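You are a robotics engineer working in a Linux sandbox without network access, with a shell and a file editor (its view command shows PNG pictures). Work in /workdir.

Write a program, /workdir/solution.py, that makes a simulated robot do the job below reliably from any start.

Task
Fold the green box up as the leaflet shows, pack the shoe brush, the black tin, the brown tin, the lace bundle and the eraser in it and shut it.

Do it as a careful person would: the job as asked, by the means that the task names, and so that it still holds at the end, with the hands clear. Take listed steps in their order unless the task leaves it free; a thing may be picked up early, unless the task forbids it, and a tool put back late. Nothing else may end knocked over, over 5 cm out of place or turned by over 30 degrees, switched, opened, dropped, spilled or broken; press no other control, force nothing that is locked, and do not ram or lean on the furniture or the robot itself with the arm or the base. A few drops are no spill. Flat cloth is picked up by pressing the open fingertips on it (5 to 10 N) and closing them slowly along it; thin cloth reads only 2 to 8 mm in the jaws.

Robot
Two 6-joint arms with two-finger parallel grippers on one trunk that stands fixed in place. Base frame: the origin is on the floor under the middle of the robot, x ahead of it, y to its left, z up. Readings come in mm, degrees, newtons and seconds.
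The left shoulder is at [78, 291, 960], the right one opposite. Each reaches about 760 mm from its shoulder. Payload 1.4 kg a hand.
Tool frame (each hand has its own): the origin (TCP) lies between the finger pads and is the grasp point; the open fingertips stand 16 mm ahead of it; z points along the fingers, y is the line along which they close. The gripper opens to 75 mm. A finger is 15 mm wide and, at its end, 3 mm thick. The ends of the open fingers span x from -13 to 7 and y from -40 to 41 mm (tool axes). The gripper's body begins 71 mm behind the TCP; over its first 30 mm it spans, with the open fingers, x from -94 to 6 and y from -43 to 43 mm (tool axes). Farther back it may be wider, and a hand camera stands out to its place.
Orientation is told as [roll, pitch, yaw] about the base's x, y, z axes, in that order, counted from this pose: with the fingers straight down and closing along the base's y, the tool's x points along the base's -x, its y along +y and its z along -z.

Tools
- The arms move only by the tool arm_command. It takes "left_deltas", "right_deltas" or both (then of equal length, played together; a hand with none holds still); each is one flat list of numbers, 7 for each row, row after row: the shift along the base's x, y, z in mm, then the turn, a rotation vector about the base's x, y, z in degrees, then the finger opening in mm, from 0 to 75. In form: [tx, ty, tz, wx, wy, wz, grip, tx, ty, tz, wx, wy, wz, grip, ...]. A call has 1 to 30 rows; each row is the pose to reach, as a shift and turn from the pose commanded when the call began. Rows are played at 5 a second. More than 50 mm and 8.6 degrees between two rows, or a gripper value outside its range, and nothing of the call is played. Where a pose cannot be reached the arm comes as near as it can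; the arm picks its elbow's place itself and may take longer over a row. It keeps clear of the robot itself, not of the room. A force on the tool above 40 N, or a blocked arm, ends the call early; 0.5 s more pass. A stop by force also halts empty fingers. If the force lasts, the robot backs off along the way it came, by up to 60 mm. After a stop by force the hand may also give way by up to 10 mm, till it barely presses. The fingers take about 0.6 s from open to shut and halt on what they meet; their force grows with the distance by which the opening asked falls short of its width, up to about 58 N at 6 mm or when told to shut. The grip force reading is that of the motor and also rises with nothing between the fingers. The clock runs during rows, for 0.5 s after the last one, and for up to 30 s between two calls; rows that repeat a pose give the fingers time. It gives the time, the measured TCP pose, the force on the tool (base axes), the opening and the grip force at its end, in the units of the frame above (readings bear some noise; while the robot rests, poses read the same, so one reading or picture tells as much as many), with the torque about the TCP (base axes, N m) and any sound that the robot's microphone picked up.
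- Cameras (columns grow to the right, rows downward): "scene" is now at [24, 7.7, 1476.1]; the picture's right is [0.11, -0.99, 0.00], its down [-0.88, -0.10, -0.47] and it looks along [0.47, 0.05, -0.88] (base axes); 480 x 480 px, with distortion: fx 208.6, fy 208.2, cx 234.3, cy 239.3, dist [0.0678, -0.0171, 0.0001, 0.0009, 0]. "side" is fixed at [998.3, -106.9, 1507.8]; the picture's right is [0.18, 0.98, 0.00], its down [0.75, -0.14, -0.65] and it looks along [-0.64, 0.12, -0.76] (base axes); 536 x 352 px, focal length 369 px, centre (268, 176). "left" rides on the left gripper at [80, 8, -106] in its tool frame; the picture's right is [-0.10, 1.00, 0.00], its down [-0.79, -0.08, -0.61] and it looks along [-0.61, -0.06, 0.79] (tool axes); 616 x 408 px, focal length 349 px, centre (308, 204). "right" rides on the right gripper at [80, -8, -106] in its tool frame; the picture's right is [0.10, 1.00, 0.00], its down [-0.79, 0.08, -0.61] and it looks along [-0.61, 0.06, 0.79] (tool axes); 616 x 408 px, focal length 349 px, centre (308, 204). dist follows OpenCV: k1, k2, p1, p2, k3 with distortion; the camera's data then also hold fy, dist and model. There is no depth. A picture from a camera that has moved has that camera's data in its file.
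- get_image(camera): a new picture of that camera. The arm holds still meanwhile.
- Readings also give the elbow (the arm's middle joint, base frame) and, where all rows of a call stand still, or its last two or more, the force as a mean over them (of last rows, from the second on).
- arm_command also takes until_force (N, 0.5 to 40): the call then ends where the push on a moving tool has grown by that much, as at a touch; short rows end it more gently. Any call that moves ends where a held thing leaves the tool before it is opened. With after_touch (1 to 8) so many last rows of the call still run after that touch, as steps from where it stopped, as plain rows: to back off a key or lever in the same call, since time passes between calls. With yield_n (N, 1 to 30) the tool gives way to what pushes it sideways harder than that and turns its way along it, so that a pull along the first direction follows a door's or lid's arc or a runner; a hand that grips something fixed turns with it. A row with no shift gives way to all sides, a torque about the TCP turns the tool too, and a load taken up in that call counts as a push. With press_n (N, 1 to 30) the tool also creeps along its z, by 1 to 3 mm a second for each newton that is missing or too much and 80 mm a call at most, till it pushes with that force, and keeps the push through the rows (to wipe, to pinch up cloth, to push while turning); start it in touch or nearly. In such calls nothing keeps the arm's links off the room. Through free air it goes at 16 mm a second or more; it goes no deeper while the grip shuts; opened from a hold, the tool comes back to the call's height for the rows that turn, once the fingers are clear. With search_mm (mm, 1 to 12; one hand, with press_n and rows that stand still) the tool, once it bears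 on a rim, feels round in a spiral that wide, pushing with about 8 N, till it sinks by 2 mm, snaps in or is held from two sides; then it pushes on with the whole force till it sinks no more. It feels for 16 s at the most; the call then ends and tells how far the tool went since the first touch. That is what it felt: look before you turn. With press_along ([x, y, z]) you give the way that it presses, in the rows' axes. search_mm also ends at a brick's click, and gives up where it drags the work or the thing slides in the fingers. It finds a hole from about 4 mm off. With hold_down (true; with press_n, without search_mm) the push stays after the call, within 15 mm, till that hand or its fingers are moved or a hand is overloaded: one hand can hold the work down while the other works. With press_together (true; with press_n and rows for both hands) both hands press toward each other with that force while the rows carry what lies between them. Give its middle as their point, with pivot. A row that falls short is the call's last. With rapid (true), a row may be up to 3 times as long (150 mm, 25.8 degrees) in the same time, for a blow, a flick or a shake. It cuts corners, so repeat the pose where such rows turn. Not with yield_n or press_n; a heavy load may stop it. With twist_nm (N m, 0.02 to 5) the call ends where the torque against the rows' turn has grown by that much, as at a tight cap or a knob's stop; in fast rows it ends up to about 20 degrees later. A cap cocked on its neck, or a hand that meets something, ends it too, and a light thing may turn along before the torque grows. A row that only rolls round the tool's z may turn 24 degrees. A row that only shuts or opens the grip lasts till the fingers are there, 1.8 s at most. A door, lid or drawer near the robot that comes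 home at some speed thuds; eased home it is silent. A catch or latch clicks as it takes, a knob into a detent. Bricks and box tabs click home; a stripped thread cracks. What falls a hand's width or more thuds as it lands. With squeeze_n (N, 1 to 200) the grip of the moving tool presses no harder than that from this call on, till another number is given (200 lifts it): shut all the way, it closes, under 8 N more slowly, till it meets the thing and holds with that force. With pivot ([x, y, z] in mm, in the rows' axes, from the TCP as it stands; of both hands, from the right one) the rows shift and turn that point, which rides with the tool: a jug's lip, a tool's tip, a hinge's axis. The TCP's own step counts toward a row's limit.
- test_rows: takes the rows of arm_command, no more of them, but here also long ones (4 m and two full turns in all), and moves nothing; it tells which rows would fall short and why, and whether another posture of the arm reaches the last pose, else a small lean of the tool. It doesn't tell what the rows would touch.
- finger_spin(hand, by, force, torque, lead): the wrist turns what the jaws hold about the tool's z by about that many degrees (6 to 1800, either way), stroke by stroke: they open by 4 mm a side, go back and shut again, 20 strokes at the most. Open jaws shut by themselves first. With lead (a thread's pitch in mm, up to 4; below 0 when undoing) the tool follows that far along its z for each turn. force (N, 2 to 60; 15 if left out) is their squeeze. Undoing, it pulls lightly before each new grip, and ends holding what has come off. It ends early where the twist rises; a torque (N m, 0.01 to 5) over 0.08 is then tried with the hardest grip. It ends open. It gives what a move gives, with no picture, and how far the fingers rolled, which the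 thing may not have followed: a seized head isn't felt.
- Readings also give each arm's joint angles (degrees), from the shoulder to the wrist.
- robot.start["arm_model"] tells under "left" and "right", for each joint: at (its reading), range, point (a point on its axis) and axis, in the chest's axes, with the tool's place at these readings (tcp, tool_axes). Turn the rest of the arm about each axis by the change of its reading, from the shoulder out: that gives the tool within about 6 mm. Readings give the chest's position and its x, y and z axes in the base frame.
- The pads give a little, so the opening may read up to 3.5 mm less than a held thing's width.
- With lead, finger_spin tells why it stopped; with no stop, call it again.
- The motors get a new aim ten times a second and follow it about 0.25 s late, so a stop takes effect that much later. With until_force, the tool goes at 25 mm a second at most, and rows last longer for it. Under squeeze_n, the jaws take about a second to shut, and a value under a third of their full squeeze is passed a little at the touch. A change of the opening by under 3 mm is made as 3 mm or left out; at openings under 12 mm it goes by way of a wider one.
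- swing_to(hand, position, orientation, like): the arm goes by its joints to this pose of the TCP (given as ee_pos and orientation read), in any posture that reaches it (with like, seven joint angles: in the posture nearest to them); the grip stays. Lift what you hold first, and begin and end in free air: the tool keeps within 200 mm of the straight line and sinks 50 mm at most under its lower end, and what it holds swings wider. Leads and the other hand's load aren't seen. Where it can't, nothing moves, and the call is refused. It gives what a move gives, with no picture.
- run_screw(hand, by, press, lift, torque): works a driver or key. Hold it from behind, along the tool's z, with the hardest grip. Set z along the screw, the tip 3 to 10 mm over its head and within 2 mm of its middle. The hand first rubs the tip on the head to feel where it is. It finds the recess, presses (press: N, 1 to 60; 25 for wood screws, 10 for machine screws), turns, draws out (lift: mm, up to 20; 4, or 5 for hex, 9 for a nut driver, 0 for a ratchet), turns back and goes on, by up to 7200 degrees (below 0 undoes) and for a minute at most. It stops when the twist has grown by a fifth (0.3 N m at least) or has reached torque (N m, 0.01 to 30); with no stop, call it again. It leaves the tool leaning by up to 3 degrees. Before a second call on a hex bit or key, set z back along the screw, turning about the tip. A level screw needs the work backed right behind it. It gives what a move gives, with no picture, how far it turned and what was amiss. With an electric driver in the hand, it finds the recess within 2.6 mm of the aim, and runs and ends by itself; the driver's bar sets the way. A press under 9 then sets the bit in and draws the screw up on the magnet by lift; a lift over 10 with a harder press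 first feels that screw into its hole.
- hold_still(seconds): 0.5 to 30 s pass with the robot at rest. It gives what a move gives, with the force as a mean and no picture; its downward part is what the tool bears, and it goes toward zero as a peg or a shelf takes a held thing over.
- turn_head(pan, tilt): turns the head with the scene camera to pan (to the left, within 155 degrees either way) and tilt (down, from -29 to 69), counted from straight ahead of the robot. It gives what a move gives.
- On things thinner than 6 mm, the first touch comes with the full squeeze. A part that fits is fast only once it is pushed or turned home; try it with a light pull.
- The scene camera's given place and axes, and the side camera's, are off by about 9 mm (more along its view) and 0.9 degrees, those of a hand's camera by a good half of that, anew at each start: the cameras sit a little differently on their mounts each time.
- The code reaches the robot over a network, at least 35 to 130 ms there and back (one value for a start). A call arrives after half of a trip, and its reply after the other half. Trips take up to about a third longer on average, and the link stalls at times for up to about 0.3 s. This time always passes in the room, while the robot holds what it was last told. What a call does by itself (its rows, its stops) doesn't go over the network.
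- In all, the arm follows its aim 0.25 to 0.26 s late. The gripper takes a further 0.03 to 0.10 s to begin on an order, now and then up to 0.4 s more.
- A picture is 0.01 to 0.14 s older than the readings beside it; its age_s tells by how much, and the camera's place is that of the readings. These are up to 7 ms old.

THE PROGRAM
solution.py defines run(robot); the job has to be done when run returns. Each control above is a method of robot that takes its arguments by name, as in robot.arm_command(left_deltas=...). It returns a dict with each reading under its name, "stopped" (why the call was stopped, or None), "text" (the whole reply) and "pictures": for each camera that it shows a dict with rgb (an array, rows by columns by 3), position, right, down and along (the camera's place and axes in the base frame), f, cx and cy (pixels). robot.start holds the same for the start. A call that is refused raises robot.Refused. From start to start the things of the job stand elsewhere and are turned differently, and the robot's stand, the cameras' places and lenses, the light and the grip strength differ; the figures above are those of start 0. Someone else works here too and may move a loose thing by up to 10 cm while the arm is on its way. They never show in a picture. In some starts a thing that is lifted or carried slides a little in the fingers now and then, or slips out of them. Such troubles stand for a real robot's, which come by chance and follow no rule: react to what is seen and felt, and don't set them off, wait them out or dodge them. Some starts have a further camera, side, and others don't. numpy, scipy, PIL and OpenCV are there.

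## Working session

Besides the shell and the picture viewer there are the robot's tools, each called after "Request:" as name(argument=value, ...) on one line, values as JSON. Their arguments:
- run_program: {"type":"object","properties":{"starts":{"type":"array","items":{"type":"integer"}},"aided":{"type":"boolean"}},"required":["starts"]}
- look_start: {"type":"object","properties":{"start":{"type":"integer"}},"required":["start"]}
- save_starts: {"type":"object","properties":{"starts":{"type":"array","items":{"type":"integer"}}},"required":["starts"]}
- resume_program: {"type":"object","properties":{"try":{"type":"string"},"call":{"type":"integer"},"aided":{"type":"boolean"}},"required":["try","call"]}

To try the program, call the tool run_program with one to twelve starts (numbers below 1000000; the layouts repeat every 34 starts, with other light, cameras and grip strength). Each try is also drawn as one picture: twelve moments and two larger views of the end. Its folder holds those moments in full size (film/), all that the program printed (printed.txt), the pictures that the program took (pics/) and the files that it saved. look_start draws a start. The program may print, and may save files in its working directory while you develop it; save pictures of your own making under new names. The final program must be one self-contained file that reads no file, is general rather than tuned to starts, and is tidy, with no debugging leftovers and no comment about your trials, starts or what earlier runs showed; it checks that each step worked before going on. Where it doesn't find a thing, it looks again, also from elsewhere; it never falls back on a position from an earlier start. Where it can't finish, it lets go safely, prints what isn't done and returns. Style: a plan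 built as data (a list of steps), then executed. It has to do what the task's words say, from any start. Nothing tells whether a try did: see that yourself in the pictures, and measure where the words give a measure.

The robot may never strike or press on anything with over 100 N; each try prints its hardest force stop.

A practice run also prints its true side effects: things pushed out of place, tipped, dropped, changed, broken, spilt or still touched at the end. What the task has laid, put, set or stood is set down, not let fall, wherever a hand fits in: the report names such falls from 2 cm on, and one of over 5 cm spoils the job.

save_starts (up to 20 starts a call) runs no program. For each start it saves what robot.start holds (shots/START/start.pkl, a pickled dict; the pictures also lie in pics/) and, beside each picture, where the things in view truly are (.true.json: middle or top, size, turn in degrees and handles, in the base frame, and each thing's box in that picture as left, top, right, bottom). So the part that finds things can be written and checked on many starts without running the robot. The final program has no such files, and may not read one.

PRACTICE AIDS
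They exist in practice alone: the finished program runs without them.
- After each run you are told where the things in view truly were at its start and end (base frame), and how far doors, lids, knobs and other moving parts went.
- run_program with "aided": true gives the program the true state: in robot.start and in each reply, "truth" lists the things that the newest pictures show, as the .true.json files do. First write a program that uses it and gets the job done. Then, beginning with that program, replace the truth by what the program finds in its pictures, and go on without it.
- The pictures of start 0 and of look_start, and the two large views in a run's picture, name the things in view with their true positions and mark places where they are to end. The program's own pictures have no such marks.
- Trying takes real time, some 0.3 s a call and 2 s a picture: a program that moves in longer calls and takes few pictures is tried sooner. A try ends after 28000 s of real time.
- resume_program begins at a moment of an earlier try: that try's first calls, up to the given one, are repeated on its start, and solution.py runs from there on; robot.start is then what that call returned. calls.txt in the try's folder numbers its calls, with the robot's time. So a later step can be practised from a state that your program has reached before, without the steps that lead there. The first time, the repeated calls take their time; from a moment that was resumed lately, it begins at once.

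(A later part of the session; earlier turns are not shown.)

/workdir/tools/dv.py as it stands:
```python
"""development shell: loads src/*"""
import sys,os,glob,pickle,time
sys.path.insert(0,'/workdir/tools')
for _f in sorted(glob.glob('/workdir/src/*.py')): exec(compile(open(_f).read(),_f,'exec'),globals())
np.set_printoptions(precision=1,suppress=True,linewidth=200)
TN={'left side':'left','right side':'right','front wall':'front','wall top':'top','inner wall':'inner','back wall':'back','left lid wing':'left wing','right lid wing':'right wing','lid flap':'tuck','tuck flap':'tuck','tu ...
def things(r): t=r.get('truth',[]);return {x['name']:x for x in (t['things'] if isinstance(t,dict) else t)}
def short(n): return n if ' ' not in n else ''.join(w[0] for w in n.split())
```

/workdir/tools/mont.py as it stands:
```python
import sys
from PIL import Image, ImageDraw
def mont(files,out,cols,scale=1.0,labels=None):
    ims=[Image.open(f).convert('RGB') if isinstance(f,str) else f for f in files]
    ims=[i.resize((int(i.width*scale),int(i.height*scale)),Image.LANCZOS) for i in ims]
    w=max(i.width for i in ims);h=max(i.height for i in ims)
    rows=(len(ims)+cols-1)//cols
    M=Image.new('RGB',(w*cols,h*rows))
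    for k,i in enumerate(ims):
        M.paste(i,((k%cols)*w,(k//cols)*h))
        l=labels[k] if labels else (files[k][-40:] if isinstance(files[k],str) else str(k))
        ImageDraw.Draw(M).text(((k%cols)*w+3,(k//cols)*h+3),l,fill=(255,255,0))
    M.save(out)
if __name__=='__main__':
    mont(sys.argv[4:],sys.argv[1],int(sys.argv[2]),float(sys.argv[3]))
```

```bash
cd /workdir && cat src/f_watching.py; cat tools/rep.py tools/shell.py
```

```text
# ---------------------------------------------------------------- looking

PALM = np.array(list(itertools.product((-94, 6), (-45, 45), (-69, -100))), float)
# What stands around the work, from corner to corner in the table's axes: cloths, socks, shelf board, lasts and post.
SURROUNDINGS = np.array([[(-1200, 400, 0), (-745, 680, 52)], [(-240, 395, 0), (85, 660, 10)], [(25, -800, 220), (450, 200, 295)],
                         [(105, -800, 295), (450, 0, 380)], [(20, 160, -100), (65, 215, 900)]], float)


def shown(hand, a, points):
    """The share of these points that a hand's camera would show in each posture, past its fingers and the beam."""
    eyes, axes = hand.camera(a, hand.errors)
    local = (points - eyes[:, None]) @ axes
    right, down = np.moveaxis(local[..., :2] / np.maximum(local[..., 2:], 1), -1, 0)
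    framed = (abs(right) < .82) & (down > -.55) & (down < np.where(abs(right) < .2, .25, -.08))
    return (framed & (distances(np.linspace(points, eyes[:, None], 7), [BEAM]).min(0) > 0)).mean(1)


class Watcher(Body):
    """Finds out where things are, and how the arms and cameras are off."""

    def __init__(self, robot):
        super().__init__(robot)
        self.head = np.zeros(3), np.eye(3)   # how the scene camera truly sits on its mount
        self.random = np.random.default_rng(0)
        self.goods, self.board = {}, None    # each of the goods with its place and yaw; the board as a block
        self.woods = {name: [wood_samples(data["rgb"])] for name, data in robot.start["pictures"].items()}

    def picture(self, name):
        data = self.robot.get_image(camera=name)["pictures"][name]
        (eye, axes), balls = camera_pose(data), {hand.name: hand.balls(hand.actual(), hand.opening) for hand in self.hands}
        self.woods[name] = (self.woods[name] + [wood_samples(data["rgb"])])[:8]
        white = np.median(np.concatenate(self.woods[name] + [np.full((1, 3), 4.9, np.float32)]), 0)
        if name == "scene":
            picture = Picture(data, eye + axes @ self.head[0], axes @ self.head[1], white, np.concatenate(list(balls.values())))
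            picture.given, picture.doubt = (eye, axes), np.repeat([1.5, .1], 3)
            return picture
        hand = getattr(self, name)
        R = axes @ hand.mount[1].T
        hand.read = hand.angles(eye - R @ hand.mount[0], R)
        (eye, axes), (p, R) = hand.camera(hand.read, hand.errors), hand.pose(hand.read + hand.misreading(hand.read))
        balls[name][:HAND] = eye - 999 * axes[:, 2]
        parts = [p + points @ R.T for points in (*np.split(fingers(hand.opening), 2), PALM)]
        picture = Picture(data, eye, axes, white, np.concatenate(list(balls.values())), parts)
        picture.read = hand.read
        return picture

    def views(self, hand, targets, distances, margin):
        """The postures, clear of everything, in which a hand's camera looks at one of these points."""
        sight = PRESSES @ hand.mount[1] @ unit([0, -.25, 1])
        offsets = -apply(PRESSES, hand.mount[0]) - np.array(distances)[:, None, None] * sight
        p = (np.array(targets)[:, None, None] + offsets).reshape(-1, 3)
        turn = np.arange(len(p)) % len(PRESSES)
        a, other = hand.solve(p, PRESSES[turn]), self.other(hand)
        a = a[(hand.room(a) > 10) & (sight[turn, 2] < -.55)]
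        return a[self.clearance(hand, a, 75., self.box.blocks(), other.balls(other.actual(), other.opening)[None]) > margin]

    def stand_back(self):
        self.travel({hand: (np.r_[azimuth, hand.parked[1:]], 75) for hand, azimuth in zip(self.hands, (45, -25))})

    def find_box(self):
        """Find the flat blank and what stands around it, with the head turned if need be."""
        self.stand_back()
        pan, tilt = self.robot.start["head pan, tilt"]
        for turn in (0, 20, -20, 45):
            if turn:
                self.robot.turn_head(pan=pan + turn, tilt=tilt)
            picture = self.picture("scene")
            if box := find_blank(picture):
                self.box = fit(place_roughly(box, [picture], step=4), [picture], freedom(20, 5), (4, 4, 3, 3, 2, 2))[0]
                return picture
        raise Trouble("the blank is nowhere to be seen")

    def note_furniture(self, picture):
        rating, corner, axes = find_table(picture, self.box.origin)
        foot, turn = find_leaflet(picture, corner, axes)
        leaning_back = turn @ rot(-27 * X)
        self.table, self.head_place = (corner, axes), picture.eye
        self.room = [BEAM, (foot + leaning_back @ [0, 58, 148], leaning_back, np.array([212, 60, 150.]))]
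        self.room += [(corner + axes @ (low + high) / 2, axes, (high - low) / 2) for low, high in SURROUNDINGS]
        self.furniture = self.room

    def inland(self, points):
        """How far points lie within the table's near edge and its right end."""
        corner, axes = self.table
        along, back, _ = np.moveaxis((points - corner) @ axes, -1, 0)
        return np.minimum(np.minimum(back, -along), np.minimum(along + 1000, 715 - back))

    def study(self, hand, count=9):
        """Pictures of the blank from postures that differ as much as possible, each located on the blank."""
        box = self.box
        a = self.views(hand, box.place([(u, v, 0) for u in (-90, 0, 90) for v in (-130, 0, 130)]), (280, 340, 400), 55)
        share = shown(hand, a, box.place(MARKS[MARK_CUT][::8]))
        a = a[share >= np.median(share)]
        chosen = [hand.target]
        while len(chosen) <= count:
            chosen.append(a[cdist(a * [1, 1, 1, .8, .8, .6], np.array(chosen) * [1, 1, 1, .8, .8, .6]).min(1).argmax()])
        pictures, chosen = [], chosen[1:]
        while chosen:
            goal = chosen.pop(cdist(chosen, [hand.target]).argmin())
            with contextlib.suppress(Trouble):
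                self.travel({hand: (goal, 75)})
                picture = self.picture(hand.name)
                if locate(picture, box) > .6:
                    pictures.append(picture)
        return pictures

    def lookout(self, hand, points, variety=0.):
        """Bring a hand to a near posture from which its camera shows most of these points."""
        middle = points.mean(0)
        a = self.views(hand, [middle], (300, 370, 440), 45)
        aside = norm(cross(hand.chain(a)[0] - middle, unit(self.head_place - middle)))
        costs = abs((a - hand.target) * [1, 1, 1, .8, .7, .6]).max(1, initial=0) / 100 + .7 * ramp(aside, 200, 80)
        costs += variety * self.random.normal(size=len(a)) - 2.5 * shown(hand, a, points)
        for goal in a[costs.argsort()[:3]]:
            with contextlib.suppress(Trouble):
                return self.travel({hand: (goal, 75)}, parking=False)

    def see(self, sought=(), loose=(), step=32):
        """Fit the box to a picture from each camera; gives the share of its edges that were found, and the folds' doubts.

        Panels that are sought may stand at any angle, loose ones only near the one expected.
        """
        pictures = [self.picture(name) for name in ("scene", "left", "right")]
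        self.box, *outcome = fit(place_roughly(self.box, pictures, sought, step), pictures, freedom(6, 2, 1, [*sought, *loose]))
        return outcome

    def look(self, sought=(), loose=()):
        """Find out where the box is and how these panels stand; from elsewhere, if they are not seen well."""
        points = np.concatenate([self.box.rim()[::5]] + [self.box.on(name, PANELS[name][3]) for name in (*sought, *sought, *loose)])
        more = []
        for variety in (0, .3, .6):
            for hand in self.hands:
                self.lookout(hand, points, variety)
            share, doubts = self.see([*sought, *more], loose, 64 if variety else 32)
            if share > .4 and all(doubts[name] < 4 for name in sought):
                return
            more = list(PANELS)[1:] if variety and share < .4 else []

    def glance(self):
        """With the hands at the box, make sure that it is still where it was."""
        before = self.box
        self.see()
        if norm((self.box.where - before.where) * [1, 1, 3]) > 14:
            raise Trouble("the box has been moved")

    def support(self, point):
        """The height of what lies under a point: the table, the board or the box's base."""
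        blocks = [self.box.blocks()[0], self.board or (np.r_[point[:2], TABLE + 4.5], np.eye(3), np.full(3, 4.5))]
        return max([TABLE] + [middle[2] + half[2] for middle, axes, half in blocks if (abs((point - middle) @ axes) < half)[:2].all()])

    def bare(self, points):
        """Whether a thing could lie at these points: on the table, and clear of what stands around."""
        return (self.inland(points) > 25) & (distances(points, self.room[1:]) > 25)

    def spot(self, picture, name, near, size, least=.4):
        """Note where one of the goods lies, if a picture shows it around a point."""
        rating, place, yaw = find_good(picture, name, near, size, self.bare)
        ray = place + GOODS[name][3] * Z - picture.eye
        if rating > least:
            self.goods[name] = place + ray * (self.support(place) - place[2]) / ray[2], yaw
        return rating > least

    def find_goods(self, names):
        """Look for goods all over the table, and then with a hand's camera at one likely place after another."""
        (corner, axes), scene = self.table, self.picture("scene")
        hints = [find_good(scene, name, corner + axes @ [-400, 250, 5], 520, self.bare)[1] for name in names]
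        places = [self.board[0]] if self.board else []
        places += [np.median(hints, 0), self.box.origin] + [corner + axes @ [along, 200, 5] for along in (-170, -400, -700)]
        for variety, middle, hand in itertools.product((0, .5), places, (self.right, self.left)):
            self.lookout(hand, grid(middle, 110, 55).reshape(-1, 3), variety)
            picture = self.picture(hand.name)
            names = [name for name in names if not (self.spot(picture, name, middle, 190) and
                     picture.at(picture.clear, picture.pixels(outline(name, *self.goods[name]))).min() > .5)]
            if not names:
                return
        for name in names:
            self.goods.pop(name, None)
        raise Trouble(f"the {names[0]} is nowhere to be seen")

    def find_board(self):
        """The board lies under the goods, and the brush lies across it."""
        self.find_goods(list(GOODS))
        middle, axes = np.mean([place for place, _ in self.goods.values()], 0), yawed(self.goods["shoe brush"][1])
        self.board = np.r_[middle[:2], TABLE + 4.5], axes, np.array([96, 151, 4.5])
        self.furniture = self.room + [self.board] + [as_block(name, *where, 5) for name, where in self.goods.items()]
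"""offline replay of recorded pictures"""
from shell import *
from mont import mont
from PIL import Image
import json
class Rep:
    def __init__(s,run):
        s.dir=glob.glob(f'/workdir/runs/{run}')[0];s.r=pickle.load(open(s.dir+'/rec.pkl','rb'));s.start=s.r['start'];s.log=s.r['log'];s.B=Job(s)
        s.files=[f for f in sorted(glob.glob(s.dir+'/pics/*.png'),key=lambda f:int(os.path.basename(f).split('_')[0])) if not os.path.basename(f).startswith('000')][-len(s.log):]
    def index(s,n): return [int(os.path.basename(f).split('_')[0]) for f in s.files].index(n)
    def get_image(s,camera):
        f=s.files[s.i];d=json.load(open(f[:-3]+'json'));d['rgb']=np.array(Image.open(f).convert('RGB'));s.i+=1;return dict(pictures={camera:d})
    def goto(s,i):
        s.i=i;B=s.B;e=s.log[i];B.hands=B.left,B.right=copy.deepcopy(e['hands']);B.head=e['head'];B.box=e['box'] and Box(*e['box'][0],e['box'][1]);B.goods=dict(e['goods']);return B
    def pic(s,i): return s.goto(i).picture(s.log[i]['camera'])
    def box(s,i): return truebox(s.log[i]['T'])
def draw(P,box,reach=4,wire=False):
    im=np.uint8(255*(P.rgb/255)**.8*(.6+.4*P.clear[...,None])).copy();_,_,px,nn=P.visible(box);off=P.edges(box,reach)[0]
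    if wire:
        for n,p in PANELS.items():
            c=box.on(n,np.concatenate([np.linspace(a,b,12) for a,b in zip(p[3],np.roll(p[3],-1,0))]));c=c[(c-P.eye)@P.axes[:,2]>30]
            for q in P.pixels(c): cv2.circle(im,tuple(np.int32(np.clip(q,-999,1999))),1,(255,255,255),-1)
    for p,o in zip(px,off): cv2.circle(im,tuple(np.int32(p*8+.5)),9,(255,0,0) if abs(o)<2 else (255,255,0) if abs(o)<99 else (0,200,255),-1,shift=3)
    return Image.fromarray(im)
"""development shell for the simulator: logs estimates against the truth, saves states for resuming"""
from dv import *
import dv,traceback,builtins
LOG=None
def log(*a):
    print(*a,file=LOG,flush=True) if LOG else print(*a)
dv.__dict__['print']=log
class Rec:
    def __init__(s,r): s.r=r;s.start=r.start;s.Refused=r.Refused;s.log=[];s.T={};s.fresh={};s.n=0;s.rows=0;s.t=r.start.get('time_s',0);s.take(r.start)
    def take(s,x):
        t=things(x);s.T.update(t);s.fresh.update(t);s.t=x.get('time_s',s.t)
    def __getattr__(s,k):
        f=getattr(s.r,k)
        def call(**a):
            x=f(**a);s.n+=1;s.take(x);s.rows+=len(a.get('left_deltas',()))//7
            if k=='get_image':
                B=s.B;s.log.append(dict(camera=a['camera'],call=s.n,T=dict(s.T),hands=copy.deepcopy(B.hands),box=B.box and (B.box.where,B.box.folds),goods=dict(B.goods),head=B.head))
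            elif x.get('stopped') and 'left the tool' not in x['stopped'] or 'heard' in x['text']:
                log('   !',s.n,[l[:110] for l in x['text'].split('\n') if l.startswith(('heard','stopped'))])
            return x
        return call
def truebox(T):
    g=T['green box'];return Box(*g['centre'][:2],g['yaw'],{TN.get(n[10:],n[10:]):x['now'] for n,x in T.items() if n.startswith('green box ') and 'now' in x})
class Dev(Job):
    peek=False
    def report(s,tag,show=()):
        R=s.robot
        if 'green box' not in R.T: return log(f'  #{R.n} {tag}',s.box.where.round(),*[f'{short(n)}={s.box.folds[n]:.0f}' for n in show])
        t=truebox(R.T);e=s.box.where-t.where;e[2]=wrap(e[2]);seen={TN.get(n[10:],n[10:]) for n in R.fresh};R.fresh={}
        bad=[n for n in PANELS if n in seen and(n in show or abs(s.box.folds[n]-t.folds[n])>(13 if n in('top','inner') else 7.5))];tilt=R.T['green box'].get('tilt',0)
        if bad or tilt>2 or tag<'see 0.7' or norm(e-getattr(s,'e0',99))>5: s.e0=e;log(f'  #{R.n} {tag}',t.where.round(),'e',e.round(),*[f'{short(n)}={t.folds[n]:.0f}{s.box.folds[n]-t.folds[n]:+.0f}' for n in bad],f'TILT {tilt}' if tilt and tilt>2 else '')
    def see(s,loose=(),*a):
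        r=super().see(loose,*a);s.report(f'see {r[0]:.2f} p{len(s.robot.log)}'+''.join(f' ~{r[1][n]:.1f}' for n in loose[:2]),loose if len(loose)<5 else ());return r
    def choose(s,*a): s.last=r=super().choose(*a);return r
    def begin(s,h,m,hold,*a):
        if h: log(f'  go {h.name[0]}{s.last[0]:.0f}',re.sub(r"np.\w+\((.*?)\)|'",r'\1',m.name)[:90],hold and (hold[0][:2],int(hold[1])))
        s.move_now=m;return super().begin(h,m,hold,*a)
    def shift(s,p): log('  shift',(p-s.box.where).round());super().shift(p)
    def work(s,h,w,*a,**k):
        super().work(h,w,*a,**k)
        if s.peek and 'green box' in s.robot.T:
            s.picture('scene');t=truebox(s.robot.T);pv=getattr(s,'prev',t);s.prev=t;q=lambda v:(v@t.R).round(1)
            log(f'    #{s.robot.n} {h.name[0]} lag',q(h.lag()),f'g{h.opening:.1f}',*([t.where.round()] if abs(t.where-pv.where).max()>1.5 else []),*[f'{short(n)}={t.folds[n]:.0f}' for n in PANELS if abs(t.folds[n]-pv.folds[n])>1.5])
    def tip(s,h,tip=TIP):
        """the true place of a point of the tool in the box's axes, from the hand's camera; and the estimate"""
        P=s.picture(h.name);t=truebox(s.robot.T);b=s.box;turn=t.R@b.R.T
        P.eye,P.axes=t.origin+turn@(P.eye-b.origin),turn@P.axes;P.doubt=np.repeat([5,1.],3)
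        share=fit(t,[P],freedom(.01,.01),(20,16,12,8,5,5,3,3))[1]
        R=P.axes@(rot(h.errors[12:15])@h.mount[1]).T;p=P.eye-R@(h.mount[0]+h.errors[9:12])
        return (p+R@tip-t.origin)@t.R,(h.at(tip)-b.origin)@b.R,share,t
    def play(s,tracks,**k):
        was=copy.deepcopy(s.hands)
        try: super().play(tracks,**k)
        except Trouble:
            pickle.dump((was,{h.name:t for h,t in tracks.items()},s.reply['text'],s.hands),open(f'stop_{s.robot.n}.pkl','wb'));raise
        finally:
            if s.box: builtins.print(f'#{s.robot.n}',*[f'{h.name[0]} lag {(h.lag()@s.box.R).round(1)} F {(h.wrench[:3]@s.box.R).round(1)} dev {(h.command-h.read).round(1)} g{h.opening:.1f}/{s.reply[h.name+"_grip_force"]:.0f} |' for h in tracks],file=DETAIL,flush=True)
    def spot(s,P,name,*a):
        r=super().spot(P,name,*a);t=s.robot.T.get(name)
        if r and t:
            p,y=s.goods[name];e=p[:2]-t['centre'][:2];ey=wrap(2*(y-t['yaw']-90*(name=='eraser')))/2*('tin' not in name)
            if norm(e)>8 or abs(ey)>4 or s.peek: log('   spot',name[:5],f'p{len(s.robot.log)-1}',e.round(),round(ey))
        elif not r: log('   miss',name[:5],f'p{len(s.robot.log)-1}')
        return r
    def fetch(s,*a):
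        r=super().fetch(*a);log(f'  #{s.robot.n} fetch',r[0].name,r[1],'lean',[round(float(np.degrees(np.arccos(-x[1][2,2])))) for x in r[2:]]);return r
    def put(s,n):
        super().put(n);T=s.robot.T;t=truebox(T);log('  put at',((T[n]['centre']-t.origin)@t.R).round(),round(wrap(T[n]['yaw']-t.yaw)),'slot',s.arrangement[n])
    def save(s,i):
        pickle.dump({k:v for k,v in s.__dict__.items() if k not in('robot','last','move_now')}|dict(_n=s.robot.n,_T=s.robot.T),open(f'state_{i}.pkl','wb'))
def main(robot,state=None,first=0,last=99,peek=(),hook=None):
    global LOG,DETAIL
    LOG=open('log.txt','w');DETAIL=open('detail.txt','w');r=Rec(robot);t0=time.time();i=-1;end='finished'
    if state:
        B=Dev.__new__(Dev);d=pickle.load(open(state,'rb'));r.n=d.pop('_n');r.T=d.pop('_T');B.__dict__.update(d);B.robot=r
    else: B=Dev(r)
    r.B=B
    try:
        if not state: B.get_ready();B.report('ready')
        if hook: hook(B)
        for i,st in enumerate(PLAN):
            if first<=i<=last:
                B.save(i);log(f'{i} {st.words} #{r.n} t={r.t:.0f} real={time.time()-t0:.0f} cpu={time.process_time():.0f} rows={r.rows}');B.peek=i in peek;carry_out(B,st)
        B.save(min(len(PLAN),last+1))
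    except (Trouble,robot.Refused) as e: end=f'stopped at {i}: {e}';log(end);B.back_off()
    except Exception: end=f'crash at {i}';log(traceback.format_exc()[-900:])
    try:
        if last>=len(PLAN): B.stand_back()
    except Trouble as e: log(e)
    pickle.dump(dict(log=r.log,start=robot.start),open('rec.pkl','wb'));builtins.print(end,f't={r.t:.0f} real={time.time()-t0:.0f}')
```

```bash
cd /workdir && cat src/d_motion.py src/i_packing.py src/k_plan.py
```

```text
# ---------------------------------------------------------------- moving

BEAM = (np.array([42, 0, 847.]), np.eye(3), np.array([122, 440, 48.]))   # the robot's own cross beam
COLUMN = (np.array([0, 0, 700.]), np.eye(3), np.array([85, 85, 100.]))
TABLETOP = (np.array([400, 0, TABLE - 500]), np.eye(3), np.array([900, 900, 500.]))
FINGERS = 2 * len(FINGER_BALLS)
HAND = FINGERS + len(BODY_BALLS)


def distances(points, blocks):
    """The distance from each point to the nearest block."""
    middles, axes, halves = (np.array(part) for part in zip(*blocks))
    local = (points @ np.concatenate(axes, 1)).reshape(*points.shape[:-1], len(blocks), 3) - np.einsum("bi,bij->bj", middles, axes)
    return norm(np.maximum(abs(local) - halves, 0)).min(-1)


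def gaps(balls, blocks):
    return distances(balls, blocks) - RADII[:balls.shape[-2]]


def tucked(balls):
    """How far the hand stays from its own upper arm."""
    apart = norm(balls[..., FINGERS:HAND, None, :] - balls[..., None, -3:, :]).min(-1)
    return (apart - RADII[FINGERS:HAND]).min(-1) - RADII[-1]


def between(balls, others):
    """The distance from each pose of one arm to the nearest of the other arm's poses."""
    b = others.reshape(-1, 3)
    nearest = [(cdist(part.reshape(-1, 3), b) - np.resize(RADII, len(b))).min(-1).reshape(len(part), len(RADII))
               for part in np.array_split(balls, len(balls) // 100 + 1)]
    return (np.concatenate(nearest) - RADII).min(-1)


def way(p, R, grip, force=(0, 0, 0), tip=TIP, moment=(0, 0, 0)):
    """A waypoint: the tool's point tip is at p and exerts a force and a moment there."""
    lever = R @ tip
    return p - lever, R, grip, np.r_[force, moment + cross(lever / 1000, np.asarray(force))]


class Hand(Arm):
    """An arm with what it was last told and what it last read."""

    def __init__(self, name, start):
        super().__init__(name, start)
        self.friction = np.array([.2, .5, .5, .45, .35, .3])   # how far a joint stays behind its command
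        self.grip, self.wrench, self.heading = start[name + "_grip_width"], np.zeros(6), np.zeros(6)
        self.parked = np.array([15 if name == "left" else -15, -100, 95, 85, 0, 0.])
        self.note(start)
        self.let_be()

    def note(self, reply):
        self.read = self.angles(*tool_pose(reply, self.name))
        self.opening = reply[self.name + "_grip_width"]

    def let_be(self):
        """Take the pose that is read as the one commanded."""
        self.command, self.wrench, self.heading = self.read, np.zeros(6), np.zeros(6)
        self.target = self.actual()

    def actual(self):
        """The true angles now."""
        load = self.command - self.read
        load = (load - np.clip(load, -self.friction, self.friction)) / SOFTNESS
        return self.read + self.misreading(self.read) - FLEX * load

    def at(self, tip=TIP):
        p, R = self.pose(self.actual())
        return p + R @ tip

    def posture(self, waypoint):
        """The angles and the opening at a waypoint."""
        return self.solve(*waypoint[:2]), waypoint[2]

    def lag(self):
        """How far the TCP stays behind where it is meant to be."""
        return self.pose(self.target)[0] - self.pose(self.actual())[0]

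    def line(self, waypoints, step=30, turn=6.):
        """The rows (angles, opening, wrench) that lead straight through the waypoints."""
        rows, (p0, R0), grip0, wrench0 = [], self.pose(self.target), self.grip, self.wrench
        for p, R, grip, wrench in waypoints:
            w = rotvec(R @ R0.T)
            n = int(max(norm(p - p0) / step, norm(w) / turn, norm((wrench - wrench0)[:3]) / 3.1) + 1)
            t = np.arange(1, n + 1)[:, None] / n
            rows += zip(self.solve(p0 + (p - p0) * t, rot(w * t) @ R0), grip0 + (grip - grip0) * t[:, 0],
                        wrench0 + (wrench - wrench0) * t)
            p0, R0, grip0, wrench0 = p, R, grip, wrench
        if min(self.room(row[0]) for row in rows) < -1:
            raise Trouble(f"the {self.name} hand cannot reach that")
        return rows

    def commands(self, rows):
        """The angles to command for these rows, with the joints' give and friction allowed for."""
        out = []
        for a, self.grip, self.wrench in rows:
            self.heading = np.clip(self.heading + (a - self.target) / .15, -1, 1)
            self.target = a
            aim = self.aim(a, self.torques(a, self.wrench)) + self.friction * self.heading
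            out.append(np.r_[np.clip(aim, self.low + .3, self.high - .3), self.grip])
        return out


class Body:
    """Both arms, and the way to the robot."""

    def __init__(self, robot):
        self.robot, self.reply = robot, robot.start
        self.hands = self.left, self.right = Hand("left", robot.start), Hand("right", robot.start)
        self.furniture, self.box = [BEAM], None
        self.carrying, self.clicks = False, 0

    def other(self, hand):
        return self.right if hand is self.left else self.left

    def take_in(self, reply):
        self.reply = reply
        self.clicks += sum(line.count("click") for line in reply["text"].split("\n") if line.startswith("heard"))
        for hand in self.hands:
            hand.note(reply)

    def wait(self, seconds):
        self.take_in(self.robot.hold_still(seconds=seconds))

    def play(self, tracks, **options):
        """Play rows for one hand or both. Card that comes and goes between open fingers is no reason to stop."""
        count = max(map(len, tracks.values()))
        commands = np.array([h.commands(tracks[h] + tracks[h][-1:] * (count - len(tracks[h]))) if h in tracks
                             else [np.r_[h.command, h.grip]] * count for h in self.hands])
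        while commands.size:
            commands = np.concatenate([[[np.r_[h.command, c[0, 6]]] for h, c in zip(self.hands, commands)], commands], 1)
            poses = [h.chain(c[:, :6])[:2] for h, c in zip(self.hands, commands)]
            sizes = np.max([np.maximum(norm(np.diff(p, axis=0)) / 46, norm(rotvec(R[1:] @ R[:-1].swapaxes(1, 2))) / 8)
                            for p, R in poses], 0)
            times = np.concatenate([[0]] + [i + np.linspace(0, 1, int(size) + 2)[1:] for i, size in enumerate(sizes)])
            commands = interp1d(range(commands.shape[1]), commands, axis=1)(times)
            deltas = {}
            for hand, c in zip(self.hands, commands[:, :31]):
                p, R = hand.chain(c[:, :6])[:2]
                deltas[hand.name + "_deltas"] = np.c_[p - p[0], rotvec(R @ R[0].T), np.clip(c[:, 6], 0, 75)][1:].ravel().tolist()
                hand.command = c[-1, :6]
            self.take_in(self.robot.arm_command(**deltas, **options))
            stopped = self.reply["stopped"] or ""
            short = [line for line in self.reply["text"].split("\n") if "out of reach" in line]
            if "left the tool" in stopped and not self.carrying and not short:
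                for hand in self.hands:
                    hand.command = hand.read
                row = re.search(r"row (\d+)", stopped)
                commands = commands[:, min(int(row[1]) if row else 30, 30, len(times) - 1):]
            elif stopped or short:
                for hand in self.hands:
                    hand.let_be()
                raise Trouble(f"a move was cut short: {stopped or short[0]}")
            else:
                commands = commands[:, 31:]

    def move(self, ways, step=30, turn=6., rest=1, **options):
        """Move one hand or both straight through their waypoints."""
        tracks = {hand: hand.line(waypoints, step, turn) for hand, waypoints in ways.items()}
        self.play({hand: rows + rows[-1:] * rest for hand, rows in tracks.items()}, **options)

    def grasp(self, hand, grip, **options):
        self.play({hand: [(hand.target, grip, hand.wrench)] * 5}, **options)

    def clearance(self, hand, a, grip, blocks, others=None):
        """How far an arm in these postures stays from the furniture, the table, the blocks and the other arm."""
        balls = hand.balls(a, grip)
        free = np.minimum(gaps(balls, self.furniture + [TABLETOP] + blocks).min(-1), tucked(balls) - 10)
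        return free if others is None else np.minimum(free, between(balls, others) - 10)

    def route(self, hand, start, goal, width, blocks, others):
        """The postures on the shortest of many detours that keeps clear of everything, if there is one."""
        weights = np.array([1, 1, 1, .8, .7, .6])

        def raised(a, height):
            p, R = hand.pose(a)
            return hand.solve(p + height * Z, R)

        def through(stops):
            legs = [np.linspace(a, b, int(abs((b - a) * weights).max() / 3) + 2)[1:] for a, b in zip(stops, stops[1:])]
            return np.concatenate(legs)

        def routes():
            yield [start, goal]
            random = np.random.default_rng(0)
            ups, downs = ([raised(a, height) for height in (0, 40, 90, 160, 240)] for a in (start, goal))
            ups, downs = ([a for a in these if hand.room(a) > 0] or these[:1] for these in (ups, downs))
            detours = (start + goal) / 2 + random.normal(size=(160, 6)) * [35, 25, 25, 20, 20, 20] - [0, 15, 0, 0, 0, 0]
            found = [[start, a, b, goal] for a, b in itertools.product(ups, downs)]
            found += [[start, random.choice(ups[:3]), a, random.choice(downs[:3]), goal] for a in detours if hand.room(a) > 0]
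            yield from sorted(found, key=lambda stops: abs(np.diff(stops, axis=0) * weights).max(1).sum())

        ends = self.clearance(hand, np.array([start, goal]), width, blocks, others)
        best, best_margin = None, -99
        for stops in routes() if between(hand.balls(goal, width)[None], others)[0] > 0 else ():
            path = through(stops)
            gone = np.arange(1, len(path) + 1)
            wanted = np.minimum(np.minimum(ends[0] + 3 * gone - 4, ends[1] + 3 * gone[::-1] - 4), 30)
            free = self.clearance(hand, path, width, blocks, others)
            margin = (free - wanted).min()
            if margin > best_margin and (free > np.minimum(wanted, 8) - 4).all():
                best, best_margin = list(path[:-1][1::2]) + [goal, goal], margin
            if margin >= 0:
                break
        return best

    def follow(self, hand, path, grip):
        if abs(path[-1] - hand.target).max() > .1 or grip != hand.grip:
            self.play({hand: [(a, grip, np.zeros(6)) for a in path]})
            if (abs(hand.command - hand.read) > hand.friction + .4).any():
                hand.command = hand.read + .6 * hand.friction * hand.heading
                self.play({hand: [(path[-1], grip, np.zeros(6))] * 2})

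    def travel(self, goals, blocks=None, parking=True):
        """Bring one hand or both through free air, each to its posture and opening; if need be, hands are parked first."""
        blocks = (self.box.blocks() if self.box else []) if blocks is None else blocks
        parks, known = {hand: (hand.parked, hand.grip) for hand in self.hands}, {}
        for parked, order in itertools.product([(), *zip(self.hands), self.hands, self.hands[::-1]] if parking else [()],
                                               itertools.permutations(goals)):
            now, legs = {hand: (hand.target, hand.opening) for hand in self.hands}, []
            for hand, (goal, grip) in [(hand, parks[hand]) for hand in parked] + [(hand, goals[hand]) for hand in order]:
                other, (start, opening) = self.other(hand), now[hand]
                key = hand, *start, *goal, *now[other][0]
                if key not in known:
                    known[key] = self.route(hand, start, goal, max(grip, opening), blocks, other.balls(*now[other]))
                if known[key] is None:
                    break
                now[hand], legs = (goal, grip), legs + [(hand, known[key], grip)]
            else:
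                for leg in legs:
                    self.follow(*leg)
                return
        raise Trouble("the hands find no clear way")
# ---------------------------------------------------------------- packing

DOWN = attitude(-Z, -X)
GRIP = np.array([-2, 0, 8.])   # the point of the tool that lies in the middle of a held thing
SQUEEZE = 20
# Where the goods go in the tray (u, v, yaw); they leave room for the fingers, the lid's wings and its tuck.
ARRANGEMENTS = [dict(zip(GOODS, np.array(slots) * [side, 1, 1])) for side in (1, -1) for slots in (
    [(-28, -36, 0), (-57, 33, 0), (6, 33, 0), (64, 35, 90), (60, -36, 0)],
    [(-28, -36, 0), (-57, 33, 0), (6, 33, 0), (64, -22, 90), (60, 52, 0)])]
Grips = collections.namedtuple("Grips", "score width offset lean tilt R middle height")


class Packer(Folder):
    """Puts the goods into the tray."""

    arrangement = ARRANGEMENTS[0]

    def grips(self, hand, name, place, yaw, spare, blocks):
        """The ways for a hand to hold one of the goods that lies at a place, with the fingers opened by so much more."""
        length, width, height, _ = GOODS[name]
        turns = range(0, 360, 15 if length == width else 90 if length < 60 else 180)
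        offsets = [0] + [side * share * (length - 40) for side in (-1, 1) for share in (.25, .5) if length > 60]
        tilts = (0,) if length == width else (0, -7, 7, -14, 14)
        turn, offset, lean, tilt = np.array(list(itertools.product(turns, offsets, range(-14, 50, 7), tilts)), float).T
        R = yawed(yaw + turn) @ rot(tilt[:, None] * X) @ rot(-lean[:, None] * Y) @ DOWN
        held = np.where(turn % 180, length, width)
        opening = np.minimum(held + spare, 75)
        points = (fingers(0)[::4] + np.sign(fingers(9)[::4] * Y) * opening[:, None, None] / 2 - GRIP) @ R.swapaxes(1, 2)
        over, middle = 2.5 - points[..., 2].min(1), place + offset[:, None] * yawed(yaw + turn)[..., 0]
        points += (middle + over[:, None] * Z)[:, None]
        p = middle + over[:, None] * Z - R @ GRIP
        a = hand.solve(np.array([p, p + 90 * Z, p + 15 * Z - 55 * R[..., 2]]), R)
        score = np.minimum(np.minimum(3 * hand.room(a).min(0), 30), 3 * (height - 6 - (opening + held) / 2 * sin(abs(tilt))))
        good = score > 0
        balls = hand.balls(a[:, good], opening[good])
        score[good] = np.min([score[good], gaps(balls, self.room).min((0, 2)) - 5, tucked(balls).min(0) - 15,
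                              gaps(balls, blocks + [self.board, TABLETOP])[..., FINGERS:].min((0, 2)),
                              4 * distances(points[good], blocks).min(-1) - 4], 0)
        score -= abs(tilt) / 3 + abs(offset) / 8 + abs(lean - 10) / 12
        return Grips(*(part[score > 0] for part in (score, held, offset, lean, tilt, R, middle, over)))

    def around(self, box, goods, name):
        """The walls of the tray and the other goods, as obstacles."""
        return box.blocks(["base"]) + [as_block(other, *where) for other, where in goods.items() if other != name]

    def picks(self, name):
        return {hand: self.grips(hand, name, *self.goods[name], 18, self.around(self.box, self.goods, name)) for hand in self.hands}

    def transfer(self, name, picks, box, slot, goods):
        """The best way to bring one of the goods to a slot: score, hand, width held, and the waypoints there and here."""
        best = 0, None
        for hand, here in picks.items():
            there = self.grips(hand, name, box.place((*slot[:2], CARD)), box.yaw + slot[2], 9, self.around(box, goods, name))
            if len(here.score) and len(there.score):
                width, offset, lean, tilt = (abs(a[:, None] - b) for a, b in zip(here[1:5], there[1:5]))
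                scores = np.minimum(here.score[:, None], there.score) + (here.score[:, None] + there.score) / 20
                scores -= 99 * (width + offset) + (lean * GOODS[name][0] / 300) ** 2 / 2 + (tilt / 4) ** 2
                i, j = np.unravel_index(scores.argmax(), scores.shape)
                if scores[i, j] > best[0]:
                    best = scores[i, j], (hand, here.width[i], *((grips.middle[k] + here.height[i] * Z, grips.R[k])
                                                                 for grips, k in ((here, i), (there, j))))
        return best

    def rate_arrangement(self, slots, picks, box):
        """The least room that the hands have while they pack the goods in this way."""
        goods, least = dict(self.goods), 99
        for name in picks:
            least = min(least, self.transfer(name, picks[name], box, slots[name], goods)[0])
            goods[name] = box.place((*slots[name][:2], CARD)), box.yaw + slots[name][2]
            if least <= 0:
                break
        return least

    def packed(self, name):
        """Whether one of the goods lies in the tray, clear of where the wings and the tuck come down."""
        if name not in self.goods:
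            return False
        u, v, _ = ((outline(name, *self.goods[name]) - self.box.origin) @ self.box.R).T
        return abs(u).max() < 93 and v.min() > -68 and v.max() < 92

    def inspect(self, hand, name, size):
        """Note where a hand's camera shows the goods; one of them has to be near its last place."""
        picture = self.picture(hand.name)
        for other, (place, yaw) in list(self.goods.items()):
            if other != name and picture.at(picture.clear, picture.pixels(outline(other, place, yaw))).min() > .5:
                self.spot(picture, other, place, 20, .5)
        place, _ = self.goods.pop(name)
        if not self.spot(picture, name, place, size, .25):
            raise Trouble(f"the {name} is not where it should be")

    def fetch(self, name, slot):
        """Bring a hand over one of the goods, look at it from there and choose how to move it."""
        for _ in range(3):
            plan = self.transfer(name, self.picks(name), self.box, slot, self.goods)[1]
            if not plan:
                raise Trouble(f"the hands find no room to pack the {name}")
            hand, _, (p, R), (q, Q) = plan
            over = hand.posture(way(p + 15 * Z - 55 * R[:, 2], R, 75, tip=GRIP))
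            swept = hand.balls(np.linspace(over[0], hand.posture(way(q + 60 * Z, Q, 75, tip=GRIP))[0], 8), 75.)
            other = self.other(hand)
            self.travel({other: self.aside(other, swept, [self.box]), hand: over}, self.around(self.box, self.goods, None))
            before = outline(name, *self.goods[name])
            self.inspect(hand, name, 125)
            if cdist(before, outline(name, *self.goods[name])).min(1).max() < 15:
                return self.transfer(name, {hand: self.picks(name)[hand]}, self.box, slot, self.goods)[1] or plan
        raise Trouble(f"the {name} does not lie still")

    def set_down(self, hand, p, R, width, blocks):
        """Bring a held thing over a place, set it down with a light push and let go of it."""
        self.travel({hand: hand.posture(way(p + 90 * Z, R, 0, tip=GRIP))}, blocks, parking=False)
        self.move({hand: [way(p + 25 * Z, R, 0, tip=GRIP)]}, 16, rest=0)
        self.move({hand: [way(p + 2 * Z, R, 0, tip=GRIP), way(p, R, 0, -3 * Z, GRIP)]}, 7, rest=2)
        self.carrying = False
        self.grasp(hand, min(width + 9, 75))
        self.move({hand: [way(p + height * Z, R, hand.grip, tip=GRIP) for height in (3, 90)]}, 16)

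    def put(self, name):
        slot = self.arrangement[name]
        hand, width, (p, R), target = self.fetch(name, slot)
        opening = min(width + 18, 75)
        self.move({hand: [way(p + 25 * Z, R, opening, tip=GRIP), way(p, R, opening, tip=GRIP)]}, 9, rest=2)
        self.grasp(hand, 0, squeeze_n=SQUEEZE)
        blocks = [(middle, axes, half + 12) for middle, axes, half in self.around(self.box, self.goods, name)]
        del self.goods[name]
        if abs(hand.opening - width + 1.5) > 6:
            raise Trouble(f"the fingers did not get hold of the {name}")
        self.carrying = True
        try:
            self.move({hand: [way(p + 90 * Z, R, 0, tip=GRIP)]}, 16)
            self.set_down(hand, *target, width, blocks)
        except Trouble:
            if self.carrying and hand.opening > width / 2:
                self.set_down(hand, p, R, width, blocks)
            raise
        self.goods[name] = self.box.place((*slot[:2], CARD)), self.box.yaw + slot[2]
        self.grasp(hand, 75)
        self.inspect(hand, name, 60)
# ---------------------------------------------------------------- the plan

# A folding step is done when each panel of its goal stands at least at that angle.
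Step = collections.namedtuple("Step", "words action thing goal loose", defaults=({}, ()))
LID = ["back", "lid", "tuck"]
PLAN = [
    *(step for side in ("right", "left") for step in (
        Step(f"bend the {side} side off the table", Job.start_side, side, {side: 5}, [side]),
        Step(f"raise the {side} side", Job.raise_side, side, {side: 82}, family(side)))),
    *(Step(f"fold the {ear} in", Job.fold_ear, ear, {ear: 78}, [ear]) for ear in ("right front ear", "left front ear", "right back ear")),
    Step("raise the front wall", Job.raise_front, None, {"front": 35}, family("front")),
    Step("roll the front wall over its ears and lock it", Job.lock_front, None, {"front": 82, "inner": 75}, family("front")),
    Step("fold the left back ear in", Job.fold_ear, "left back ear", {"left back ear": 78}, ["left back ear"]),
    Step("raise the back wall", Job.raise_back, None, {"back": 22}, ["back"]),
    Step("raise the lid", Job.raise_lid, None, {"lid": 11}, LID),
    *(Step(f"fold the {wing} in", Job.fold_wing, wing, {wing: 89}, [wing] + LID) for wing in ("right wing", "left wing")),
    Step("fold the tuck in", Job.fold_tuck, None, {"tuck": 62}, LID),
    *(Step(f"pack the {name}", Job.pack, name) for name in GOODS),
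    Step("shut the lid", Job.shut, None, {"back": 80, "lid": 85}, LID),
]
ATTEMPTS = 6


def done(job, step, leeway):
    if step.thing in GOODS:
        return job.packed(step.thing)
    return all(job.box.folds[name] >= least - leeway for name, least in step.goal.items())


def carry_out(job, step):
    """Try a step till a look shows that it is done."""
    for attempt in range(ATTEMPTS):
        try:
            step.action(job, step.thing)
        except Trouble as trouble:
            print(f"{step.words}: {trouble}")
            job.back_off()
        job.look(step.goal, step.loose)
        if done(job, step, max(attempt - 1, 0)):
            return
    raise Trouble(f"could not {step.words}")


def run(robot):
    job, steps = Job(robot), list(PLAN)
    try:
        job.get_ready()
        while steps:
            carry_out(job, steps[0])
            steps.pop(0)
    except (Trouble, robot.Refused) as trouble:
        print(f"Stopped: {trouble}. Not done: {'; '.join(step.words for step in steps)}.")
        job.back_off()
    with contextlib.suppress(Trouble, robot.Refused):
        job.stand_back()
```

```bash
cd /workdir && cat src/j_job.py
```

```text
# ---------------------------------------------------------------- the steps

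# Where the free hand may press the box down (u, v, height).
FRONT_SPOTS = [(u, v, CARD) for u in (-60, -20, 20, 60) for v in (-40, 0, 40)]
TRAY_SPOTS = [(u, v, CARD) for u in (-45, 0, 45) for v in (-35, 10)]
RIM_SPOTS = [(u, v, 54.5) for u in (-101.5, 101.5) for v in (-60, -30, 20)]
SHUT_SPOTS = [spot for spot in RIM_SPOTS if spot[1] < 0] + [(u, -89, 56) for u in (-90, -60, 60, 90)]


class Job(Packer):
    """The steps of the leaflet. Each leaves in `box` what it expects; a look afterwards tells how it went."""

    def touch(self, hand):
        """Press on the blank's base in postures that differ much; gives the readings and the points of the tool that touch."""
        room, _, spots, turns = self.holds(hand, [(0, -50, CARD), (0, 50, CARD)], -9 * Z, [self.box])
        good = (room > room.max(initial=0) - 10) & (PRESSES[turns, 2, 2] < -.85)
        holds, touches = list(zip(spots[good], turns[good])), []
        postures = [hand.posture(pressing(self.box, hold, height=40))[0] for hold in holds]
        for _ in range(2 * bool(holds)):
            i = cdist(postures, [hand.target]).argmax() if touches else cdist(postures, [hand.target]).argmin()
            self.travel({hand: (postures[i], 0)})
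            with contextlib.suppress(Trouble):
                self.press({hand: holds[i]}, 9)
                touches.append((hand.actual() - hand.misreading(hand.read), PRESS_TIPS[holds[i][1]]))
            self.lift_off({hand: holds[i]})
        self.stand_back()
        return touches

    def get_ready(self):
        """Find the blank and the furniture, and measure the arms and the cameras on the blank."""
        for _ in range(4):
            self.note_furniture(self.find_box())
            views = {hand: self.study(hand) for hand in self.hands}
            before, scene = self.box, self.find_box()
            if norm(self.box.where - before.where) < 5 and min(map(len, views.values())) > 4:
                break
        else:
            raise Trouble("the arms could not be measured on the blank")
        self.box = calibrate(views, dict.fromkeys(self.hands, ()), before)
        self.box = calibrate(views, {hand: self.touch(hand) for hand in self.hands}, before)
        locate(scene, self.box)
        eye, axes = scene.given
        self.head = (scene.eye - eye) @ axes, axes.T @ scene.axes
        self.note_furniture(scene)
        self.see()
        self.find_board()

    def start(self, make, spots, press, need=12):
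        """Begin the best of some moves, after shifting the box if the hands have too little room where it stands."""
        moves = make(self.box)
        score, *choice = self.choose(moves, self.box.where, spots, press)
        if score < need:
            better, place = self.survey(moves, spots, press)
            if better > score + 3:
                self.shift(place)
                score, *choice = self.choose(make(self.box), self.box.where, spots, press)
        return self.begin(*choice, press)

    def shift(self, place):
        """Slide the flat blank to a place, or lead it there by a wall, with a new grip whenever the wrist runs out."""
        if max(self.box.folds["left"], self.box.folds["right"]) < 70:
            self.slide(*place)
            return self.look()
        for _ in range(4):
            here = self.box.where
            for share in (1, .6, .35):
                change = share * (place - here)
                moves = carry_moves(self.box, [(here + change * t, {}) for t in spread(0, 1, 25 / max(norm(change * [1, 1, 4]), 25))])
                if self.choose(moves, here)[0] > 8:
                    break
            self.carry(moves)
            self.look()
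            if share == 1:
                return

    def pinch(self, hand, move, thickness):
        self.work(hand, move.parts["meet"], 12)
        self.grasp(hand, 0, squeeze_n=200)
        if abs(hand.opening - thickness + 1) > thickness / 2.2:
            raise Trouble("the fingers did not get hold of the card")

    def let_go(self, hand, move):
        self.carrying, self.box = False, move.boxes[-1]
        self.work(hand, move.parts["open"], rest=3, squeeze_n=200)
        self.work(hand, move.parts["away"], 14)
        self.unhold()

    def carry(self, moves):
        hand, move = self.begin(*self.choose(moves, self.box.where)[1:])
        self.pinch(hand, move, 10 if "front" in move.touches else CARD)
        self.carrying = True
        if len(move.parts["there"]) > 1:
            self.work(hand, move.parts["there"], 14)
            self.wait(8)
        self.work(hand, move.parts["back"], 14)
        self.let_go(hand, move)

    def lift(self, make, spots):
        hand, move = self.start(make, spots, 15, 14)
        count, shift = sum(part.startswith("lift") for part in move.parts), 0
        for stage in range(count):
            sink, lift = move.parts[f"sink {stage}"], move.parts[f"lift {stage}"]
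            self.work(hand, sink, 8, shift)
            if sink[-1][3].any():
                shift -= hand.lag() * Z
            self.work(hand, move.parts[f"meet {stage}"], 8, shift)
            self.work(hand, lift, 5.5, shift)
            if stage == count - 1:
                self.insist(hand, lift[-1], shift)
                self.wait(8)
            elif norm(hand.lag()) > 24:
                raise Trouble("the finger slipped off the card's edge")
            self.work(hand, move.parts[f"ease {stage}"], 9, shift)
        self.box = move.boxes[-1]
        self.work(hand, move.parts["away"], 14)
        self.unhold()

    def insist(self, hand, waypoint, shift):
        """Push harder while the card holds the finger back."""
        p, R, grip, wrench = waypoint
        for _ in range(3):
            force = norm(wrench[:3])
            behind = dot(hand.lag(), wrench[:3]) / force
            if behind < 3 or force > 12:
                break
            wrench = wrench * (1 + min(.4 * behind, 3.5) / force)
            self.work(hand, [(p, R, grip, wrench)], 5, shift, rest=2)

    def fold(self, make, spots, press, need=12):
        hand, move = self.start(make, spots, press, need)
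        self.pinch(hand, move, CARD)
        self.work(hand, move.parts["fold"], 9)
        self.wait(8)
        self.work(hand, move.parts["ease"], 12)
        self.let_go(hand, move)

    def start_side(self, name):
        hand, move = self.start(lambda box: span_moves(box, name), None, 0)
        self.work(hand, move.parts["press"], 4, rest=2)
        self.work(hand, move.parts["squeeze"], rest=7, squeeze_n=14)
        self.work(hand, move.parts["lift"], 5)
        self.wait(5)
        self.work(hand, move.parts["ease"])
        self.let_go(hand, move)

    def raise_side(self, name):
        inward = -PANELS[name][1][0]
        self.lift(lambda box: side_moves(box, name), [(inward * u, v, CARD) for u in (0, 40) for v in (-60, -20, 20, 60)])

    def fold_ear(self, name):
        rows = (0, 50, 118, 190) if "front" in name else (0, -50, -118 * (self.box.folds["front"] < 2))
        self.fold(lambda box: ear_moves(box, name), [(u, v, CARD) for u in (-65, -20, 20, 65) for v in rows], 8)

    def raise_front(self, _):
        self.lift(front_moves, FRONT_SPOTS)

    def roll_over(self, hand, push):
        """Push the front wall's flap over the ears, easing off each time that it catches on them."""
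        self.work(hand, push[:13], 6)
        (p, R, grip, wrench), goal = push[11], 13
        for _ in range(20):
            self.work(hand, [push[goal]], 6)
            behind = -hand.lag()[2]
            if behind > 6.5:
                self.work(hand, [(p, R, grip, .3 * wrench)], 6)
            elif goal == len(push) - 1:
                return
            goal = min(goal + (behind < 11), len(push) - 1)
        raise Trouble("the flap does not get past the ears")

    def lock_front(self, _):
        self.clicks = 0
        hand, move = self.start(roll_moves, FRONT_SPOTS, 15)
        self.roll_over(hand, move.parts["push"])
        self.work(hand, move.parts["roll"], 6)
        self.work(hand, move.parts["pinch"], 6, rest=4)
        if not 6 < hand.opening < 13:
            raise Trouble("the fingers did not get hold of the front wall")
        self.box, other = move.boxes[-1], self.other(hand)
        self.unhold()
        ridge = self.helper(hand, move, self.box.where, {})[1].anew(self.box)
        self.travel({other: other.posture(ridge.ways[0])}, parking=False)
        for part in ("press", "harder", "press", "harder"):
            if not self.clicks:
                self.grasp(hand, 0)
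                self.work(other, ridge.parts[part], 5, rest=3)
                self.grasp(hand, 20)
        self.work(hand, move.parts["away"], 12)
        self.work(other, ridge.parts["away"], 10)

    def tipping_plan(self, starts):
        """The best score, start and move for tipping the tray from one of these places.

        A course gives the box's place at the start, when it is tipped and at the end: it slides meanwhile, so that
        neither the tray nor the lid nor the hand meets anything.
        """
        box, random = self.box, self.random
        progress, folds = tipping(box)
        shapes = [box.folded(f) for f in folds]

        def places(courses, steps):
            return interp1d(range(3), courses, axis=1)(progress[steps])

        def clear(courses):
            free = 25 - norm(np.diff(courses, axis=1, prepend=box.where + 0 * courses[:, :1]) * [1, 1, 2]).sum(1) / 100
            for k in range(len(shapes) - 1, -1 if len(starts) > 1 else 2, -1):
                good = free > 0
                free[good] = np.minimum(free[good], 3 * self.space([shapes[k]], places(courses[good], k)))
            return free

        def rate(courses, hand, move):
            scores = self.rate(hand, move, places(courses, np.clip(move.kept - 3, 0, len(shapes) - 1)))[0]
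            return np.minimum(scores * .6 ** self.tried[move.name], clear(courses) if len(courses) < 99 else room)

        legs = random.normal(size=(5000, 3, 3)) * [60, 80, 35] * random.uniform(size=(5000, 3, 1)) * [[0], [2], [1.5]]
        courses = random.choice(starts, 5000)[:, None] + np.cumsum(legs, 1)
        room = clear(courses)
        courses, room = (part[np.argsort(-np.minimum(room, 12), kind="stable")[:250]] for part in (courses, room))
        moves = carry_moves(box, [(box.where, f) for f in folds], range(-45, 46, 15), (-60, -35, 0, 35, 60))
        for move in moves:
            move.kept = np.r_[0, 2:len(move.ways) - 2:2, len(move.ways) - 1]
        rated = [(rate(courses, hand, move), hand, move) for move in moves for hand in self.hands]
        found = []
        for scores, hand, move in sorted(rated, key=lambda r: -r[0].max())[:6]:
            course = courses[scores.argmax()]
            for size in (25, 20, 14, 10, 6, 4):
                near = np.r_[[course], course + size * random.normal(size=(50, 3, 3)) * [1, 1, .4] * [[len(starts) > 1], [1], [1]]]
                scores = rate(near, hand, move)
                course = near[scores.argmax()]
            start, course = course[0], list(zip(places(course[None], slice(None))[0], folds))
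            move = carrying(Box(*start, box.folds), course, *move.arguments[1:])
            found.append((min(scores.max(), self.choose([move], start)[0]), start, move))
        return max(found, key=lambda plan: plan[0])

    def raise_back(self, _):
        """Tip the tray onto its back wall, after shifting it if there is too little room for that where it stands."""
        score, _, move = self.tipping_plan(self.box.where[None])
        if score < 10:
            better, place, other = self.tipping_plan(self.places(self.box.where, 190, 400))
            if better > score + 3:
                self.shift(place)
                move = other.anew(self.box)
        self.carry([move])

    def raise_lid(self, _):
        hand, move = self.start(swing_moves, TRAY_SPOTS + RIM_SPOTS, 12)
        self.work(hand, move.parts["push"], 14)
        self.wait(8)
        self.box = move.boxes[-1]
        self.work(hand, move.parts["ease"] + move.parts["away"], 16)
        self.unhold()

    def fold_wing(self, name):
        self.fold(lambda box: wing_moves(box, name), TRAY_SPOTS, 11, 9)

    def fold_tuck(self, _):
        self.fold(tuck_moves, TRAY_SPOTS + RIM_SPOTS, 12)

    def arrange(self, names):
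        """Choose how these goods go into the tray, and shift the tray if the hands cannot fill it where it stands."""
        picks, box = {name: self.picks(name) for name in names}, self.box

        def best(place):
            effort = norm((place - box.where) * [1, 1, 3]) / 100
            return max(((self.rate_arrangement(slots, picks, Box(*place, box.folds)) - effort, place, slots)
                        for slots in ([self.arrangement] if len(names) < len(GOODS) else ARRANGEMENTS)), key=lambda plan: plan[0])

        score, place, self.arrangement = best(box.where)
        if score < 5:
            better, place, arrangement = max(map(best, self.places(box.where, 120, 100)[:30]), key=lambda plan: plan[0])
            if better > score + 1.5:
                self.arrangement = arrangement
                self.shift(place)

    def pack(self, name):
        missing = [other for other in GOODS if other not in self.goods]
        if missing:
            self.find_goods(missing)
        self.furniture = self.room + [self.board] + [as_block(other, *self.goods[other], 5) for other in GOODS if not self.packed(other)]
        if not self.packed(name):
            self.arrange([other for other in GOODS if not self.packed(other)])
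            self.put(name)

    def shut(self, _):
        hand, move = self.start(shut_moves, SHUT_SPOTS, 12)
        self.work(hand, move.parts["over"], 12, rest=2)
        self.box = move.boxes[move.held - 1]
        self.unhold()
        other = self.other(hand)
        self.travel({other: self.aside(other, move.swept(hand), move.keys[4])}, parking=False)
        for part in ("hook", "enter", "down", "press"):
            self.work(hand, move.parts[part], 8, rest=2)
        self.wait(8)
        self.box = move.boxes[-1]
        self.work(hand, move.parts["away"], 10)

    def back_off(self):
        """Let go, and draw the hands back from what they touch; shut fingers that hold the box down leave last."""
        self.carrying = False
        for hand in sorted(self.hands, key=lambda hand: -hand.opening):
            if self.hold and hand is self.hold[0]:
                self.hold = None
            p, R = hand.pose(hand.actual())
            grip = min(hand.opening + 18, 75) if hand.opening > .8 or hand.grip else 0
            for out in (unit(Z - 2 * R[:, 2]), -R[:, 2], Z) if self.clearance(hand, hand.actual(), grip, self.box.blocks()) < 15 else ():
                with contextlib.suppress(Trouble):
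                    self.work(hand, [(p, R, grip, np.zeros(6))], rest=3)
                    self.work(hand, [(p + 55 * out, R, grip, np.zeros(6))], 12)
                    break
        self.hold = None
```

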